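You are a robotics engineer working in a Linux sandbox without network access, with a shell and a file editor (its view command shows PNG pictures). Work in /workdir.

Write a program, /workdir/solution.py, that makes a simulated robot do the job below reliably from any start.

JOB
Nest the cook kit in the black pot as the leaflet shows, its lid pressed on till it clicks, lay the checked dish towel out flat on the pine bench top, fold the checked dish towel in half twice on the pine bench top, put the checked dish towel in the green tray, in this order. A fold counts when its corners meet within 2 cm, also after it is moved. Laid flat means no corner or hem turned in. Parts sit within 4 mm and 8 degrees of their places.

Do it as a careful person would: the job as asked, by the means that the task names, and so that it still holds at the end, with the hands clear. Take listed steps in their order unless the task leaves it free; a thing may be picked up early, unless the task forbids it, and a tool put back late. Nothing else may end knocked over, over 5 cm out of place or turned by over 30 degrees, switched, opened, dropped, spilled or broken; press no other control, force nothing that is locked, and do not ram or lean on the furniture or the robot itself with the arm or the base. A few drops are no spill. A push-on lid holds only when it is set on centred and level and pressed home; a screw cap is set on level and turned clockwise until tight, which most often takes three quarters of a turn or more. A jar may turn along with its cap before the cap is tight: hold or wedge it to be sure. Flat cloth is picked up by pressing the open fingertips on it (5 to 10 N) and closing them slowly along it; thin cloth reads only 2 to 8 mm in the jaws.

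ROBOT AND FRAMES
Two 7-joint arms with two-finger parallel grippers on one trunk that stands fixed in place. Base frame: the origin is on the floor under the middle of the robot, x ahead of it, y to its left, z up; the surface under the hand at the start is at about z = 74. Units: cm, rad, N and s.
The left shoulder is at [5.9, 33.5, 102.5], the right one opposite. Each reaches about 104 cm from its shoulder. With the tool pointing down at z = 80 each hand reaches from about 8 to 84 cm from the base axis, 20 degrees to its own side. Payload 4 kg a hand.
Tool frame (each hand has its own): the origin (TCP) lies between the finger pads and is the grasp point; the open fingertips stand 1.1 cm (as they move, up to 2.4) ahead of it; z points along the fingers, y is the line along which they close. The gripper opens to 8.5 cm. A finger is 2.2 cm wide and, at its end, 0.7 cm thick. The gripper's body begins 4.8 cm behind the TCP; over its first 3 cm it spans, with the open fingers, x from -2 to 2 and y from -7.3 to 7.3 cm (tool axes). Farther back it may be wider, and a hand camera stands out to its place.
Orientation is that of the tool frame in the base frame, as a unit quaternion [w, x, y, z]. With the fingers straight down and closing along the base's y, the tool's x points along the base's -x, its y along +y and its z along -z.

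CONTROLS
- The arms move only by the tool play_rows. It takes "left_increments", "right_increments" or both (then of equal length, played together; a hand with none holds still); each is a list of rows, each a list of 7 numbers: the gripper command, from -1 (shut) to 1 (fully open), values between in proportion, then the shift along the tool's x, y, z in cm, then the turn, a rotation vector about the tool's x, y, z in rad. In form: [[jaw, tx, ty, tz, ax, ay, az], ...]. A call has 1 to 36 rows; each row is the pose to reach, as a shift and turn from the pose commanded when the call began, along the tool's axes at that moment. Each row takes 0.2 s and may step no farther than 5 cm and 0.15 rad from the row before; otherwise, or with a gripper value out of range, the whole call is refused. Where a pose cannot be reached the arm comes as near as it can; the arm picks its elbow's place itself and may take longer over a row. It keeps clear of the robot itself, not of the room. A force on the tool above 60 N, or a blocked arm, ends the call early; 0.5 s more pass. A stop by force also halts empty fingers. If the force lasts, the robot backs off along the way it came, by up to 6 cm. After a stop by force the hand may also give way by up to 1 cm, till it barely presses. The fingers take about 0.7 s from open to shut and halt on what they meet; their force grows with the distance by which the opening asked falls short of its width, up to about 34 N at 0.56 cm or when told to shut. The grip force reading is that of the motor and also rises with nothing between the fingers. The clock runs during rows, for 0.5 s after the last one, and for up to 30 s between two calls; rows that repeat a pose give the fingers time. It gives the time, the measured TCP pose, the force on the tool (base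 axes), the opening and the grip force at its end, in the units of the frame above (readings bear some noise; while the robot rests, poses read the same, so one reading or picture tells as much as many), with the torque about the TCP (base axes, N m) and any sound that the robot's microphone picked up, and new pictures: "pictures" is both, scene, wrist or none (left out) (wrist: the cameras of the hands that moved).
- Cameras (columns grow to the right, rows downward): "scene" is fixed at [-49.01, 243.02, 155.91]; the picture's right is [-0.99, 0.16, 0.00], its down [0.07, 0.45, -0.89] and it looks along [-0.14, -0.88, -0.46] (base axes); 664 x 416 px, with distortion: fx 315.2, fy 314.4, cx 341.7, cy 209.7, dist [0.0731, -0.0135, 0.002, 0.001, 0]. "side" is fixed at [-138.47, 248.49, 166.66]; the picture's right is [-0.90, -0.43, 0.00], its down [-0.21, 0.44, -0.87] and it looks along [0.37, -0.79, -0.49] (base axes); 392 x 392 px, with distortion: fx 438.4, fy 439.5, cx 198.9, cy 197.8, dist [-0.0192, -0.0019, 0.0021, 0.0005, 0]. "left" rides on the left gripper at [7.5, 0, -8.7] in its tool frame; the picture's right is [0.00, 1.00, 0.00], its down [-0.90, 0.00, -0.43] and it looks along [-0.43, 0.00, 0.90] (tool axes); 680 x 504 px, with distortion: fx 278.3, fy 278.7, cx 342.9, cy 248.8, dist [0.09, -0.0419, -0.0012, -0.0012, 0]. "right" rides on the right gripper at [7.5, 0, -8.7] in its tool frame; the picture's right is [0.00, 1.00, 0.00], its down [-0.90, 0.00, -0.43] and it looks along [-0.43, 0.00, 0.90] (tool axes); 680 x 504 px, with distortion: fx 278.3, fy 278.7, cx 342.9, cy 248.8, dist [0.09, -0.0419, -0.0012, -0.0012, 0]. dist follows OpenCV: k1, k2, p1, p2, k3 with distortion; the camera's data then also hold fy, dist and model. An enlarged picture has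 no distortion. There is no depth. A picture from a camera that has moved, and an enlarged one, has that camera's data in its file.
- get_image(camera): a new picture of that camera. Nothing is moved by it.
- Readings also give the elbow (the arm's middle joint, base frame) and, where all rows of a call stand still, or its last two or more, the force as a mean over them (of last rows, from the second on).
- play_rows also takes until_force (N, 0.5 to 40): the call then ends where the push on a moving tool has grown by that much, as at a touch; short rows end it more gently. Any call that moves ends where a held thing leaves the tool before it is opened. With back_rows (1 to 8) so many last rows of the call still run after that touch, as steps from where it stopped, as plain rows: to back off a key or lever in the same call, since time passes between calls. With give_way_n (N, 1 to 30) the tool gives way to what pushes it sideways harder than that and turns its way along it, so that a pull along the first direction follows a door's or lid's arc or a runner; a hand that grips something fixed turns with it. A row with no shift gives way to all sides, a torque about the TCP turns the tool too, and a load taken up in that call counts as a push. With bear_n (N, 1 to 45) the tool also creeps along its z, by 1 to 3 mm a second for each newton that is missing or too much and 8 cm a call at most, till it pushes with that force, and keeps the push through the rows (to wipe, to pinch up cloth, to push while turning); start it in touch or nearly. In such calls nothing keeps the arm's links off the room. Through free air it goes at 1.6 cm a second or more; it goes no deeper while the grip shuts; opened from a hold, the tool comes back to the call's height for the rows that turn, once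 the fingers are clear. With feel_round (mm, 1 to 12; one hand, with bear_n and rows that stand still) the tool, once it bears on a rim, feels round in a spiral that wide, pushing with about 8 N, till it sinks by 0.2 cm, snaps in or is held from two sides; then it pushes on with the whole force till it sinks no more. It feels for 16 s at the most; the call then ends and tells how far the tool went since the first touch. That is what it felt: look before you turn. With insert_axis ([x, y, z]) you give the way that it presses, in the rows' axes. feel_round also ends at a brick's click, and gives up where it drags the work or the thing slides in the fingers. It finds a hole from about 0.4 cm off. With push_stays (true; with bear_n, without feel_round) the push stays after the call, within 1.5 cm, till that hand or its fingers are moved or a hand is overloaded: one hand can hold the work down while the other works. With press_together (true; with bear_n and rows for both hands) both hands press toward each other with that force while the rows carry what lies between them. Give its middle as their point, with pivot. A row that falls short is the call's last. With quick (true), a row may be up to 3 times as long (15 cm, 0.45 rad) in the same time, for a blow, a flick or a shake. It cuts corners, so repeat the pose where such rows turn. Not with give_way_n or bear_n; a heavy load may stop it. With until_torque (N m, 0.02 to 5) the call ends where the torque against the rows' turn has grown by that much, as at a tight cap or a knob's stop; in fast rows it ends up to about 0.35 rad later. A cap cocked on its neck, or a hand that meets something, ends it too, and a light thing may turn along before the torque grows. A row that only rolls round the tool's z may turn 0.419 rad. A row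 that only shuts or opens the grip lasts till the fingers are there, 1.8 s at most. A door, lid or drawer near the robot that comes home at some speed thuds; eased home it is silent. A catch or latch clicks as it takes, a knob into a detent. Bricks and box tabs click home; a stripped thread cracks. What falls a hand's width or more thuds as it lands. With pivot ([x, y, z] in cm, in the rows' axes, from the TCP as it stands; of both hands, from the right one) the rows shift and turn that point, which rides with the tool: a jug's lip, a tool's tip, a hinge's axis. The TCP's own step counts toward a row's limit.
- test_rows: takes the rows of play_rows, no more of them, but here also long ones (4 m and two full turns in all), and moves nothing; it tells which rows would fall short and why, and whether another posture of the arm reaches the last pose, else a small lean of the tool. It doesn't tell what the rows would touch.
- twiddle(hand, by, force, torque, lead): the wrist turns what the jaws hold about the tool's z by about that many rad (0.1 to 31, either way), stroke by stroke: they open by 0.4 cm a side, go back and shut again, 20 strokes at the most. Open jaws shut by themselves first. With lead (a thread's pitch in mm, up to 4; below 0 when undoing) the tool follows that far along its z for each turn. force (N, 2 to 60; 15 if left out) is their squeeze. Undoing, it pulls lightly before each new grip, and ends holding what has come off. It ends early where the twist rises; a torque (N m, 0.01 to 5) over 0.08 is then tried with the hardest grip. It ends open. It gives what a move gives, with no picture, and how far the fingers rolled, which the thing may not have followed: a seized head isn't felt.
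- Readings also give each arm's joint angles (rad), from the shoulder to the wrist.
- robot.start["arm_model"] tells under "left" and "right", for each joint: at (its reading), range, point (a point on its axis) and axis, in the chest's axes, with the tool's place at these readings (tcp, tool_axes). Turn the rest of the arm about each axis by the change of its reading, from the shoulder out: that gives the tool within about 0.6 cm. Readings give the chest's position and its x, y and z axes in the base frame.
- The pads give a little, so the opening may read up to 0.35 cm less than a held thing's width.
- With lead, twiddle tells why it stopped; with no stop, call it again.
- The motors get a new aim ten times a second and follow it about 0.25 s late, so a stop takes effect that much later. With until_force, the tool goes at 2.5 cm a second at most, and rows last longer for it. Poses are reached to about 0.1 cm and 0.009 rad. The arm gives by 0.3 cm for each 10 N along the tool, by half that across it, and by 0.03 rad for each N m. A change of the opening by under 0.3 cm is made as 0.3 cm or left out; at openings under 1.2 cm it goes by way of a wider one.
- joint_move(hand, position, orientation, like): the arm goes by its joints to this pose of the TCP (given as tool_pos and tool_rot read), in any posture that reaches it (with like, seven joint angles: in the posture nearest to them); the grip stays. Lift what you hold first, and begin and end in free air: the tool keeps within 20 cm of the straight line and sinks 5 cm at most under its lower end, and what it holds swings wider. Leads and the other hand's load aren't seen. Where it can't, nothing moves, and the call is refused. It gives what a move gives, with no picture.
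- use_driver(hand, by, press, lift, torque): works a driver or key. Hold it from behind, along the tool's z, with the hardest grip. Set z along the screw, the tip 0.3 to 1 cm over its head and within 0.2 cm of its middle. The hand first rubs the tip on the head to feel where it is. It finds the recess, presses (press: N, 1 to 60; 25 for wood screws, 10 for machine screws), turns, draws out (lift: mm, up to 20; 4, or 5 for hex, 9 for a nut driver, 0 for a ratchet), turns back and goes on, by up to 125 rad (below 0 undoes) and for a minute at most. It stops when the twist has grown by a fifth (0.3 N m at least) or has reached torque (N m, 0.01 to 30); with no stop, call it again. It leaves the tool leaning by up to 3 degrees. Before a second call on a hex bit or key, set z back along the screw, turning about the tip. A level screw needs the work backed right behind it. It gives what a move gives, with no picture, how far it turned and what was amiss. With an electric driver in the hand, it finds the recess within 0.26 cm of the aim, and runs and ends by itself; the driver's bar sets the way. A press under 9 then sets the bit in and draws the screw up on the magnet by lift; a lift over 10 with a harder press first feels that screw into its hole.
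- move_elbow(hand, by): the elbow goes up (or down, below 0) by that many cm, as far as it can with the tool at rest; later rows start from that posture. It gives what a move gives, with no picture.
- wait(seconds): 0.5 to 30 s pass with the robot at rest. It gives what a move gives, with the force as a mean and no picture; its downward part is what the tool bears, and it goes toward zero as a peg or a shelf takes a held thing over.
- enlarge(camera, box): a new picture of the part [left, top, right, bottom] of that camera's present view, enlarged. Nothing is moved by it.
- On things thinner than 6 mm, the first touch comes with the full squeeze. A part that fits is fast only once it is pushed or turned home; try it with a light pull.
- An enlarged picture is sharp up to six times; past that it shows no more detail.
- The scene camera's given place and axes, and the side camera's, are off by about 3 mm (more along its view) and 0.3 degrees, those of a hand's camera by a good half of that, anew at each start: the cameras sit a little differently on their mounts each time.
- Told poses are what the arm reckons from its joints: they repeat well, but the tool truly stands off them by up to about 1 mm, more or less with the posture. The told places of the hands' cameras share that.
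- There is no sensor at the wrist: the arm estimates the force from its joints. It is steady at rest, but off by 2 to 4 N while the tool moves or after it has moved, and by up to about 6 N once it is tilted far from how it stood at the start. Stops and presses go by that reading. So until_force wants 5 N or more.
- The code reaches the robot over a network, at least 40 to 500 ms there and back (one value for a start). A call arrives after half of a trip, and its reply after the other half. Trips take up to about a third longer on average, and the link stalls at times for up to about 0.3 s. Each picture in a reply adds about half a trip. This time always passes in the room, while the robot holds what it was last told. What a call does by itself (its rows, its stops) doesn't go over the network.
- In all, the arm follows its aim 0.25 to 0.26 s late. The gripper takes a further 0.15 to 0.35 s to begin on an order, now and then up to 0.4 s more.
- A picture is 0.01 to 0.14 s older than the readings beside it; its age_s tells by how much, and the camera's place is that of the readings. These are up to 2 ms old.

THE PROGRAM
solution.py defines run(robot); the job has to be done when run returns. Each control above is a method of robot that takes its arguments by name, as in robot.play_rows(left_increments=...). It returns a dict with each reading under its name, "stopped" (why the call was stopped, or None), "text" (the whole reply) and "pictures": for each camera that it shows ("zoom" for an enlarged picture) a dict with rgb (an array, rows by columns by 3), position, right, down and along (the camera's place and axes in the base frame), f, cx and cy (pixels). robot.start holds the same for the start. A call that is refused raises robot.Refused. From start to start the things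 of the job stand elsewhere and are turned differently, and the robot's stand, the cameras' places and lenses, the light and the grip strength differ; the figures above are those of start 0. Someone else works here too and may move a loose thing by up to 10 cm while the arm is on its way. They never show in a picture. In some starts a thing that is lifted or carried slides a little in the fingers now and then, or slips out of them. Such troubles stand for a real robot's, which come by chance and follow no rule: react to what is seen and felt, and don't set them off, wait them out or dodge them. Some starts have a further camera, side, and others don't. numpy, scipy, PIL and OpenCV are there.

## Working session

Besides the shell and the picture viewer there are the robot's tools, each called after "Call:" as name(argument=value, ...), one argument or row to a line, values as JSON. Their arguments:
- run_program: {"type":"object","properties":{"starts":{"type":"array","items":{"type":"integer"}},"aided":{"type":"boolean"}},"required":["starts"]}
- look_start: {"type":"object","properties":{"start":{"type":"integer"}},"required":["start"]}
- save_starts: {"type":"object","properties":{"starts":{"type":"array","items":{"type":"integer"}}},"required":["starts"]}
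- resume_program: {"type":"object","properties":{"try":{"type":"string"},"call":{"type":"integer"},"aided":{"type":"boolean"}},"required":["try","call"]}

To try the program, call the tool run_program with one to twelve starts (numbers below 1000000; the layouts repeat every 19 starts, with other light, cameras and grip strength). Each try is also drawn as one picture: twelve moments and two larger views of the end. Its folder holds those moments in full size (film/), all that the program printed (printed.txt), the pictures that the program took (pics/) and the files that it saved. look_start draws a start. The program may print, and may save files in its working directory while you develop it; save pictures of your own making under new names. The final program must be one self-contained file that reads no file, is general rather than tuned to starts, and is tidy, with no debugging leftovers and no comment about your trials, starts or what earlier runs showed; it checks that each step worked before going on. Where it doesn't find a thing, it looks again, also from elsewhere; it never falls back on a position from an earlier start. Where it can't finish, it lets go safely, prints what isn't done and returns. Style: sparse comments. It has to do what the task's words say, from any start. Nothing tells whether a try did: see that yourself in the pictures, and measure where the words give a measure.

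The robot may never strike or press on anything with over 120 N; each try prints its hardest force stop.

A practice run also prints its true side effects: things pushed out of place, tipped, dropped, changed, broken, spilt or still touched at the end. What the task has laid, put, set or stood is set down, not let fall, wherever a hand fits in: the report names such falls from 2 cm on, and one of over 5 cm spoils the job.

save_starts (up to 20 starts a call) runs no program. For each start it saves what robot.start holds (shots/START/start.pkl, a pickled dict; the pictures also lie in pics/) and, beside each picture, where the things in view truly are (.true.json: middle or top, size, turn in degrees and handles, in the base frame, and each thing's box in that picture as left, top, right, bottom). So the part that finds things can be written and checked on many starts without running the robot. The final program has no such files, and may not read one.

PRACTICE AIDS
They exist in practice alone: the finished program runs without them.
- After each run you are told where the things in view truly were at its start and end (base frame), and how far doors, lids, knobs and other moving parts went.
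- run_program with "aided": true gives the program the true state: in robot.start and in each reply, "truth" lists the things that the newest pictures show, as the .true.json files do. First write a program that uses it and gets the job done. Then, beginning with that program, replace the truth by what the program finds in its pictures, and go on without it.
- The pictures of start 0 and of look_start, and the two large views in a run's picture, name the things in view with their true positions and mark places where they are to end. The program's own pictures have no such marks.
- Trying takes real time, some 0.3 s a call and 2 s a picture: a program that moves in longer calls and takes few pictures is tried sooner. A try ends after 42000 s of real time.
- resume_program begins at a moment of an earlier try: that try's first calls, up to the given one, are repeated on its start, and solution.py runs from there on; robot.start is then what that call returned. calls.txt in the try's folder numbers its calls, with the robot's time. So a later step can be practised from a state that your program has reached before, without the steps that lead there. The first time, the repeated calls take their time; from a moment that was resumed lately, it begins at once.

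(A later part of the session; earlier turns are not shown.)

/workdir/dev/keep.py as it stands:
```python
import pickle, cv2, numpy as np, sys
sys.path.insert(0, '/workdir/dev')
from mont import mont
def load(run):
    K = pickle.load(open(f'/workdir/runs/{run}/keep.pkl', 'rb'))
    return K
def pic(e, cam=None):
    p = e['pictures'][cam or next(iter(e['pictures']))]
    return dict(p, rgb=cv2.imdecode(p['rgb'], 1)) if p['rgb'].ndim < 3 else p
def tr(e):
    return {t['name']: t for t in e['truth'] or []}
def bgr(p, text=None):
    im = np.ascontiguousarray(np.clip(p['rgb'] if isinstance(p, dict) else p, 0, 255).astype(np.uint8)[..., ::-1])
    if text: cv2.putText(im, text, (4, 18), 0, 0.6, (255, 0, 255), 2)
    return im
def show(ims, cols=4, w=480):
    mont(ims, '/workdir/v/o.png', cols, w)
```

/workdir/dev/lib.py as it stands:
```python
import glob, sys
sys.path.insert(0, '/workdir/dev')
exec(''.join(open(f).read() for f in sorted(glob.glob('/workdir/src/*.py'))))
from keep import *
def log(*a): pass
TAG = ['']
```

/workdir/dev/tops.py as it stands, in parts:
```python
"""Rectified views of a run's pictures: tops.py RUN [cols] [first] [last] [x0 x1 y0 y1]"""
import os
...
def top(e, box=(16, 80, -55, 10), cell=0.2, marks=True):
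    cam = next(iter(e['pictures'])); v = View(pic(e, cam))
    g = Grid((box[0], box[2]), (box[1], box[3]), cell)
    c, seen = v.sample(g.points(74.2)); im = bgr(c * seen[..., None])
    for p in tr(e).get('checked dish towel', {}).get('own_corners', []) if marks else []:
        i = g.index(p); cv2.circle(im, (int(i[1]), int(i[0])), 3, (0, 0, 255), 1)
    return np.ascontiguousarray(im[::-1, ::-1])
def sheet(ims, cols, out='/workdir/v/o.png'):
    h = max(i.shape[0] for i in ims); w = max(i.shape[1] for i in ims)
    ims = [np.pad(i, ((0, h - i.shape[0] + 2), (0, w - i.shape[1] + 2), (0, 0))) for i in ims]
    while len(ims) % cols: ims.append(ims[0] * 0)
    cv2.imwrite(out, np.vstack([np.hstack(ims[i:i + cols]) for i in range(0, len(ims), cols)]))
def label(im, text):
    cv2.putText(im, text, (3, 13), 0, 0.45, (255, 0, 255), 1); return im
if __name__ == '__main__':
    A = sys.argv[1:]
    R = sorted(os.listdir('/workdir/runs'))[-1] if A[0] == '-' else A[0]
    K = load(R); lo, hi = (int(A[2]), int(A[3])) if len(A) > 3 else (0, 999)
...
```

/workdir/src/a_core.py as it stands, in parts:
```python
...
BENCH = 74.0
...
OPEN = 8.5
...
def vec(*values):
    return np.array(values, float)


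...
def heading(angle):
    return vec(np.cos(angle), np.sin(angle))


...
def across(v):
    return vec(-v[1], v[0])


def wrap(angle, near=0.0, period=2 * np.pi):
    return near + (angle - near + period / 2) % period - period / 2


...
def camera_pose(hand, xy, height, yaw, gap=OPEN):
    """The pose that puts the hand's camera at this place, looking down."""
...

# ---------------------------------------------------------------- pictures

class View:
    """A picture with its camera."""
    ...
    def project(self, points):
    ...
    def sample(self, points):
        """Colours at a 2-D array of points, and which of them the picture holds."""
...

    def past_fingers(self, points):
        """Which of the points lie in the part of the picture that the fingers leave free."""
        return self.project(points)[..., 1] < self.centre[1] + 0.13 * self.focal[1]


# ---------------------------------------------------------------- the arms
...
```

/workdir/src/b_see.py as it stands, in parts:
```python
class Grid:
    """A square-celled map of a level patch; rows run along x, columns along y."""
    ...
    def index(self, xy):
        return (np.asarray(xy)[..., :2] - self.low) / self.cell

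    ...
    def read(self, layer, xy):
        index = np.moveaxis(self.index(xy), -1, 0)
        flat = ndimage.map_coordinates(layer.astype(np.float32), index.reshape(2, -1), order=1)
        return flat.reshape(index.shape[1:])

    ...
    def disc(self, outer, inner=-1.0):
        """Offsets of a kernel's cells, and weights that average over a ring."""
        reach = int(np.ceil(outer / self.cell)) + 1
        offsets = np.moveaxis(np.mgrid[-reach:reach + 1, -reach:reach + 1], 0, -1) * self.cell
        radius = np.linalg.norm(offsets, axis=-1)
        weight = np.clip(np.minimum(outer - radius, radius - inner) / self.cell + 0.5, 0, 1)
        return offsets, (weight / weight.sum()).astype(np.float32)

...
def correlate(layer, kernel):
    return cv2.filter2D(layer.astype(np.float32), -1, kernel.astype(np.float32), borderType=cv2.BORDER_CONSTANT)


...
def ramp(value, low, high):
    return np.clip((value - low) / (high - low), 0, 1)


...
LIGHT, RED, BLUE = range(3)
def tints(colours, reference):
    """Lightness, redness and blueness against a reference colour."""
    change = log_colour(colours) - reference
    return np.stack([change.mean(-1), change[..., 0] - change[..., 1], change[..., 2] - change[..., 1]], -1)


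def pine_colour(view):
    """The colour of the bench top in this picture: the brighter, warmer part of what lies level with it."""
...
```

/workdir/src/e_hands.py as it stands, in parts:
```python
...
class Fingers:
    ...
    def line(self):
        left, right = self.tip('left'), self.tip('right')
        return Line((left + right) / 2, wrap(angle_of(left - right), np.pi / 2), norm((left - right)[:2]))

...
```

```bash
cd /workdir && cat > src/d_cloth.py <<'E'


# ---------------------------------------------------------------- seeing the towel

PITCH = 3.96
CHECKS = np.array([9, 11])
SIZE = CHECKS * PITCH
WHITE, PALE, DARK = 0.3, 0.75, 1.04

# A corner: its tip, the directions of its short and its long hem, and how unlike a flat corner it looks.
Corner = namedtuple('Corner', 'tip hems flaw')


def weave(along, over):
    """The towel's blueness at a place measured from a crossing, along and across the dark stripe."""
    pale, dark = (ramp(abs(wrap(distance, 0.0, PITCH)), 0.8, 0.35) for distance in (along, over))
    return WHITE + np.maximum(pale * (PALE - WHITE), dark * (DARK - WHITE))


def widened(grid, mask, radius):
    return ndimage.distance_transform_edt(~mask) * grid.cell <= radius


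class Cloth:
    """What a picture shows of the towel, taken as lying on the bench."""

    def __init__(self, view, pine, low, high, z=BENCH + 0.3):
        self.grid = grid = Grid(low, high, 0.2)
        points = grid.points(z)
        colours, seen = view.sample(points)
        self.seen = seen & view.past_fingers(points)
        tint = tints(colours, pine)
        self.blue = np.clip(tint[..., BLUE] - tint[..., RED], 0, DARK) * ramp(tint[..., BLUE], -0.1, 0.05) * self.seen
        self.stripes = ndimage.binary_opening((self.blue > 0.55) & (tint[..., BLUE] > 0.3), iterations=1)
        labels, count = ndimage.label(~widened(grid, ~widened(grid, self.stripes, 2.4), 2.4))
        sizes = np.bincount(labels[self.stripes], minlength=count + 2)[1:]
        self.mask = ndimage.binary_fill_holes(labels == sizes.argmax() + 1)
        self.area = self.mask.sum() * grid.cell ** 2
        self.points = grid.xy[self.mask]

    def best_matches(self, scores, floor, spacing):
        """Places, layer numbers and values of the local best of a stack of score maps."""
        best, which = scores.max(0), scores.argmax(0)
        peaks = (best == ndimage.maximum_filter(best, int(spacing / self.grid.cell))) & (best > floor)
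        return zip(self.grid.xy[peaks], which[peaks], best[peaks])

    def crossings(self):
        """Places where two stripes cross flat, and the dark stripe's direction at each."""
        offsets, weight = self.grid.disc(1.7)
        mean = correlate(self.blue, weight)
        spread = np.sqrt(np.maximum(correlate(self.blue ** 2, weight) - mean ** 2, 0.02))
        angles, scores = np.arange(30) * np.pi / 30, []
        for angle in angles:
            pattern = weave(offsets @ heading(angle), offsets @ across(heading(angle)))
            pattern -= (pattern * weight).sum()
            scores.append(correlate(self.blue, pattern * weight / np.sqrt((pattern ** 2 * weight).sum())) / spread)
        found = list(self.best_matches(np.array(scores) * self.mask, 0.7, 3.0))
        return np.reshape([xy for xy, _, _ in found], (-1, 2)), [heading(angles[k]) for _, k, _ in found]

    def lattice(self):
        """The largest unbroken patch of crossings, as an array of places by column and row (nan: none)."""
        places, ways = self.crossings()
        free, best = set(range(len(places))), {(0, 0): vec(np.nan, np.nan)}
        while free:
            first = free.pop()
            patch, queue = {(0, 0): places[first]}, [((0, 0), ways[first])]
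            for cell, way in queue:
                for step in ((1, 0), (-1, 0), (0, 1), (0, -1)):
                    onward = step[0] * way + step[1] * across(way)
                    offsets = places - patch[cell]
                    misses = np.hypot((offsets @ onward - PITCH + 0.3) / 1.1, offsets @ across(onward) / 1.2)
                    k, there = misses.argmin(), (cell[0] + step[0], cell[1] + step[1])
                    if misses[k] < 1 and k in free and there not in patch and abs(ways[k] @ way) > 0.85:
                        free.remove(k)
                        patch[there] = places[k]
                        queue.append((there, ways[k] * np.sign(ways[k] @ way)))
            best = max(best, patch, key=len)
        cells = np.array(list(best)) - np.min(list(best), axis=0)
        lattice = np.full((*(cells.max(0) + 1), 2), np.nan)
        lattice[tuple(cells.T)] = list(best.values())
        return lattice

    def corners(self):
        """The corners that lie flat with bare bench beside them, best first."""
        offsets, _ = self.grid.disc(5.0)
        shapes, scores = [], []
        for angle in np.arange(60) * np.pi / 30:
            for sense in (1, -1):
                hems = heading(angle), sense * across(heading(angle))
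                along, over = offsets @ hems[0], offsets @ hems[1]
                inside = ramp(np.minimum(along, over) + PITCH / 2, -0.2, 0.2)
                weight = (np.maximum(abs(along + 0.3), abs(over + 0.3)) < 3.2) * (0.6 + 0.4 * inside)
                pattern, weight = weave(along, over) * inside, weight / weight.sum()
                scores.append(2 * correlate(self.blue, weight * pattern) - correlate(self.blue ** 2, weight)
                              - (weight * pattern ** 2).sum())
                shapes.append(hems)
        near = widened(self.grid, self.mask, 1.0) & ~widened(self.grid, ~self.seen, 2.0)
        found = [Corner(xy - PITCH / 2 * (shapes[k][0] + shapes[k][1]), shapes[k], float(np.sqrt(max(-score, 0))))
                 for xy, k, score in self.best_matches(np.where(near, scores, -1), -0.24 ** 2, 6.0)]
        return sorted(found, key=lambda corner: corner.flaw)
E
cat > dev/see.py <<'E'
"""Draw what Cloth sees: see.py cols RUN:i,j,k ..."""
exec(open('/workdir/dev/tops.py').read().split("if __name__")[0])
import time
def analyse(e, box=(16, 80, -55, 4)):
    cam = next(iter(e['pictures'])); v = View(pic(e, cam))
    return v, Cloth(v, pine_colour(v), (box[0], box[2]), (box[1], box[3]))
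def draw(v, c, e=None, scale=1.3):
    g = c.grid; im = bgr(v.sample(g.points(74.3))[0] * (0.5 + 0.5 * c.seen[..., None]))
    im = cv2.resize(im, None, fx=scale, fy=scale)
    P = lambda xy: tuple(int(t) for t in ((g.index(xy) + 0.5) * scale)[::-1])
    cs, _ = cv2.findContours(cv2.resize(c.mask.astype(np.uint8), None, fx=scale, fy=scale), cv2.RETR_EXTERNAL, cv2.CHAIN_APPROX_NONE); cv2.drawContours(im, cs, -1, (0, 255, 255), 1)
    for xy in c.crossings()[0]: cv2.circle(im, P(xy), 2, (0, 0, 0), -1)
    L = c.lattice()
    for xy in L.reshape(-1, 2):
        if np.isfinite(xy[0]): cv2.circle(im, P(xy), 2, (0, 255, 0), -1)
    K = c.corners()
    for k in K:
        cv2.line(im, P(k.tip), P(k.tip + 4 * k.hems[0]), (0, 0, 255), 1); cv2.line(im, P(k.tip), P(k.tip + 6 * k.hems[1]), (255, 0, 255), 1)
    for p in (tr(e).get('checked dish towel', {}).get('own_corners', []) if e else []): cv2.circle(im, P(np.array(p)), 4, (255, 255, 255), 1)
    im = np.ascontiguousarray(im[::-1, ::-1]); h, w = im.shape[:2]
    for k in K:
        x, y = P(k.tip); cv2.putText(im, '%d' % (k.flaw * 100), (w - x + 3, h - y + 4), 0, 0.45, (0, 0, 200), 1)
    return im, '%dx%d n%d a%d' % (*L.shape[:2], np.isfinite(L[..., 0]).sum(), c.area)
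if __name__ == '__main__':
    ims = []
    for a in sys.argv[2:]:
        R, I = a.split(':'); R = [d for d in os.listdir('/workdir/runs') if d.startswith(R)][0] if '_' not in R else R; K = load(R)
        for i in eval('[' + I + ']'):
            v, c = analyse(K[i]); im, t = draw(v, c, K[i]); ims.append(label(im, f'{R[:3]}:{i} {t}'))
    sheet(ims, int(sys.argv[1]))
E
python3 - <<'E'
exec(open('/workdir/dev/lib.py').read())
import os
for r in ('005','006','007','008','009','010'):
    K=load(r+'_start0'); print(r,[(i,list(e['pictures'])[0][0],int(list(e['pictures'].values())[0]['position'][2]),tr(e).get('checked dish towel',{}).get('lies_open')) for i,e in enumerate(K) if list(e['pictures'])[0] in ('left','right')])
E
```

```text
005 [(1, 'r', 100, 0.28), (2, 'l', 85, 0.25), (3, 'l', 94, 0.24), (4, 'r', 118, 0.18), (5, 'r', 118, 0.12)]
006 [(1, 'l', 108, 0.49), (2, 'l', 85, 0.47), (3, 'r', 100, 0.39), (4, 'r', 127, 0.11)]
007 [(1, 'r', 127, 0.11), (2, 'r', 85, 0.71), (3, 'r', 120, 0.73)]
008 [(0, 'r', 120, 0.73), (1, 'r', 85, 0.67), (2, 'l', 95, 0.58), (3, 'r', 92, 0.68), (4, 'r', 118, 0.68)]Traceback (most recent call last):
  File "<stdin>", line 4, in <module>
  File "/workdir/dev/keep.py", line 5, in load
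    K = pickle.load(open(f'/workdir/runs/{run}/keep.pkl', 'rb'))
                    ~~~~^^^^^^^^^^^^^^^^^^^^^^^^^^^^^^^^^^^^^^^
FileNotFoundError: [Errno 2] No such file or directory: '/workdir/runs/009_start0/keep.pkl'
```

```bash
cd /workdir && time python3 dev/see.py 4 036:2,3,5,7 035:2,5,7,12 006:1 007:3 008:4 031:12
```

```text
real	0m22.427s
user	0m20.916s
sys	0m1.699s
```

View /workdir/v/o.png

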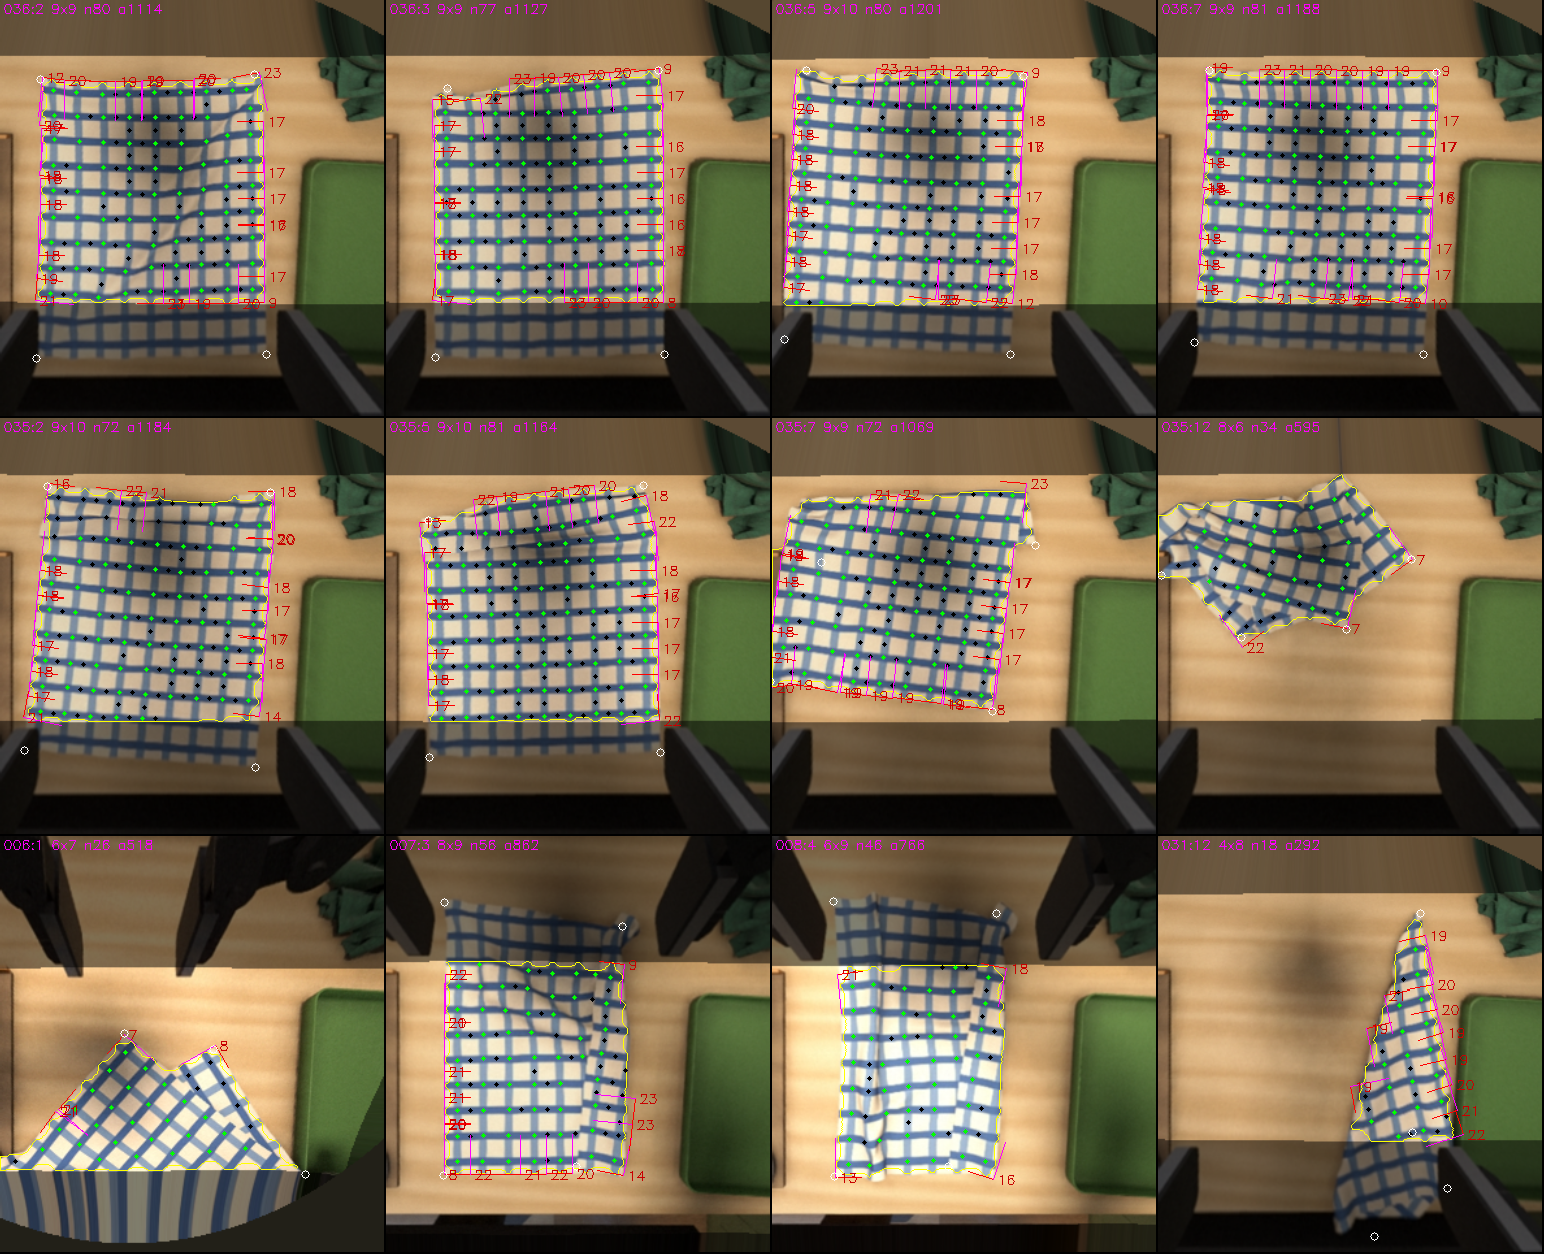

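```bash
cd /workdir && python3 - <<'E'
s=open('src/a_core.py').read()
s=s.replace('''        """Which of the points lie in the part of the picture that the fingers leave free."""
        return self.project(points)[..., 1] < self.centre[1] + 0.13 * self.focal[1]
''','''        """Which of the points lie in the part of the picture that the fingers leave free."""
        column, row = np.moveaxis((self.project(points) - self.centre) / self.focal, -1, 0)
        return (row < 0.13) | (row < 0.55) & (abs(column) < 0.04 * (gap - 0.8))
''').replace("def past_fingers(self, points):","def past_fingers(self, points, gap=0.0):")
s=s.replace('''# ---------------------------------------------------------------- pictures
''','''def aimed_pose(hand, target, height, yaw=np.pi):
    """The pose that has this place on the bench in the middle of the camera's free view."""
    xy = vec(*target[:2])
    for _ in range(8):
        pose = camera_pose(hand, xy, height, yaw)
        ray = pose.matrix @ vec(-0.155, 0.0, 1.0)
        xy += 0.5 * (target[:2] - xy - ray[:2] * (BENCH - height) / ray[2])
    return pose


# ---------------------------------------------------------------- pictures
''')
open('src/a_core.py','w').write(s)

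s=open('src/d_cloth.py').read()
s=s.replace("def __init__(self, view, pine, low, high, z=BENCH + 0.3):","def __init__(self, view, pine, low, high, gap=OPEN, z=BENCH + 0.3):").replace("view.past_fingers(points)","view.past_fingers(points, gap)")
s=s.replace("np.array(scores) * self.mask, 0.7, 3.0))","np.array(scores) * self.mask, 0.78, 4.6))")
old=s[s.index("    def corners(self):"):]
new='''    def corners(self):
        """The corners that lie fairly flat with bare bench beside them, best first."""
        offsets, _ = self.grid.disc(5.6)
        shapes, flaws = [], []
        for angle in np.arange(48) * np.pi / 24:
            ways = heading(angle), across(heading(angle))
            a, b = offsets @ ways[0], offsets @ ways[1]
            inside = ramp(np.minimum(a, b) + PITCH / 2, -0.2, 0.2)
            weight = np.maximum(abs(a + 0.1), abs(b + 0.1)) < 2.9
            beside = (abs(np.minimum(a, b) + 3.4) < 0.6) & (np.maximum(a, b) < 3.5)
            weight = weight / weight.sum()
            energy = correlate(self.blue ** 2, weight)
            clutter = correlate(self.stripes | ~self.seen, beside / beside.sum())
            for hems, pattern in ((ways, weave(a, b) * inside), (ways[::-1], weave(b, a) * inside)):
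                error = energy - 2 * correlate(self.blue, weight * pattern) + (weight * pattern ** 2).sum()
                flaws.append(np.sqrt(np.maximum(error, 0)) + clutter)
                shapes.append(hems)
        found = [Corner(xy - PITCH / 2 * (shapes[k][0] + shapes[k][1]), shapes[k], -float(score))
                 for xy, k, score in self.best_matches(-np.array(flaws) - ~self.mask, -0.25, 8.0)]
        return sorted(found, key=lambda corner: corner.flaw)
'''
open('src/d_cloth.py','w').write(s.replace(old,new))
s=open('dev/see.py').read()
s=s.replace("Cloth(v, pine_colour(v), (box[0], box[2]), (box[1], box[3]))","Cloth(v, pine_colour(v), (box[0], box[2]), (box[1], box[3]), e['last'][cam + '_finger_gap'])")
open('dev/see.py','w').write(s)
E
time python3 dev/see.py 4 036:2,3,5,7 035:2,5,7,12
```

```text
real	0m14.012s
user	0m13.349s
sys	0m0.743s
```

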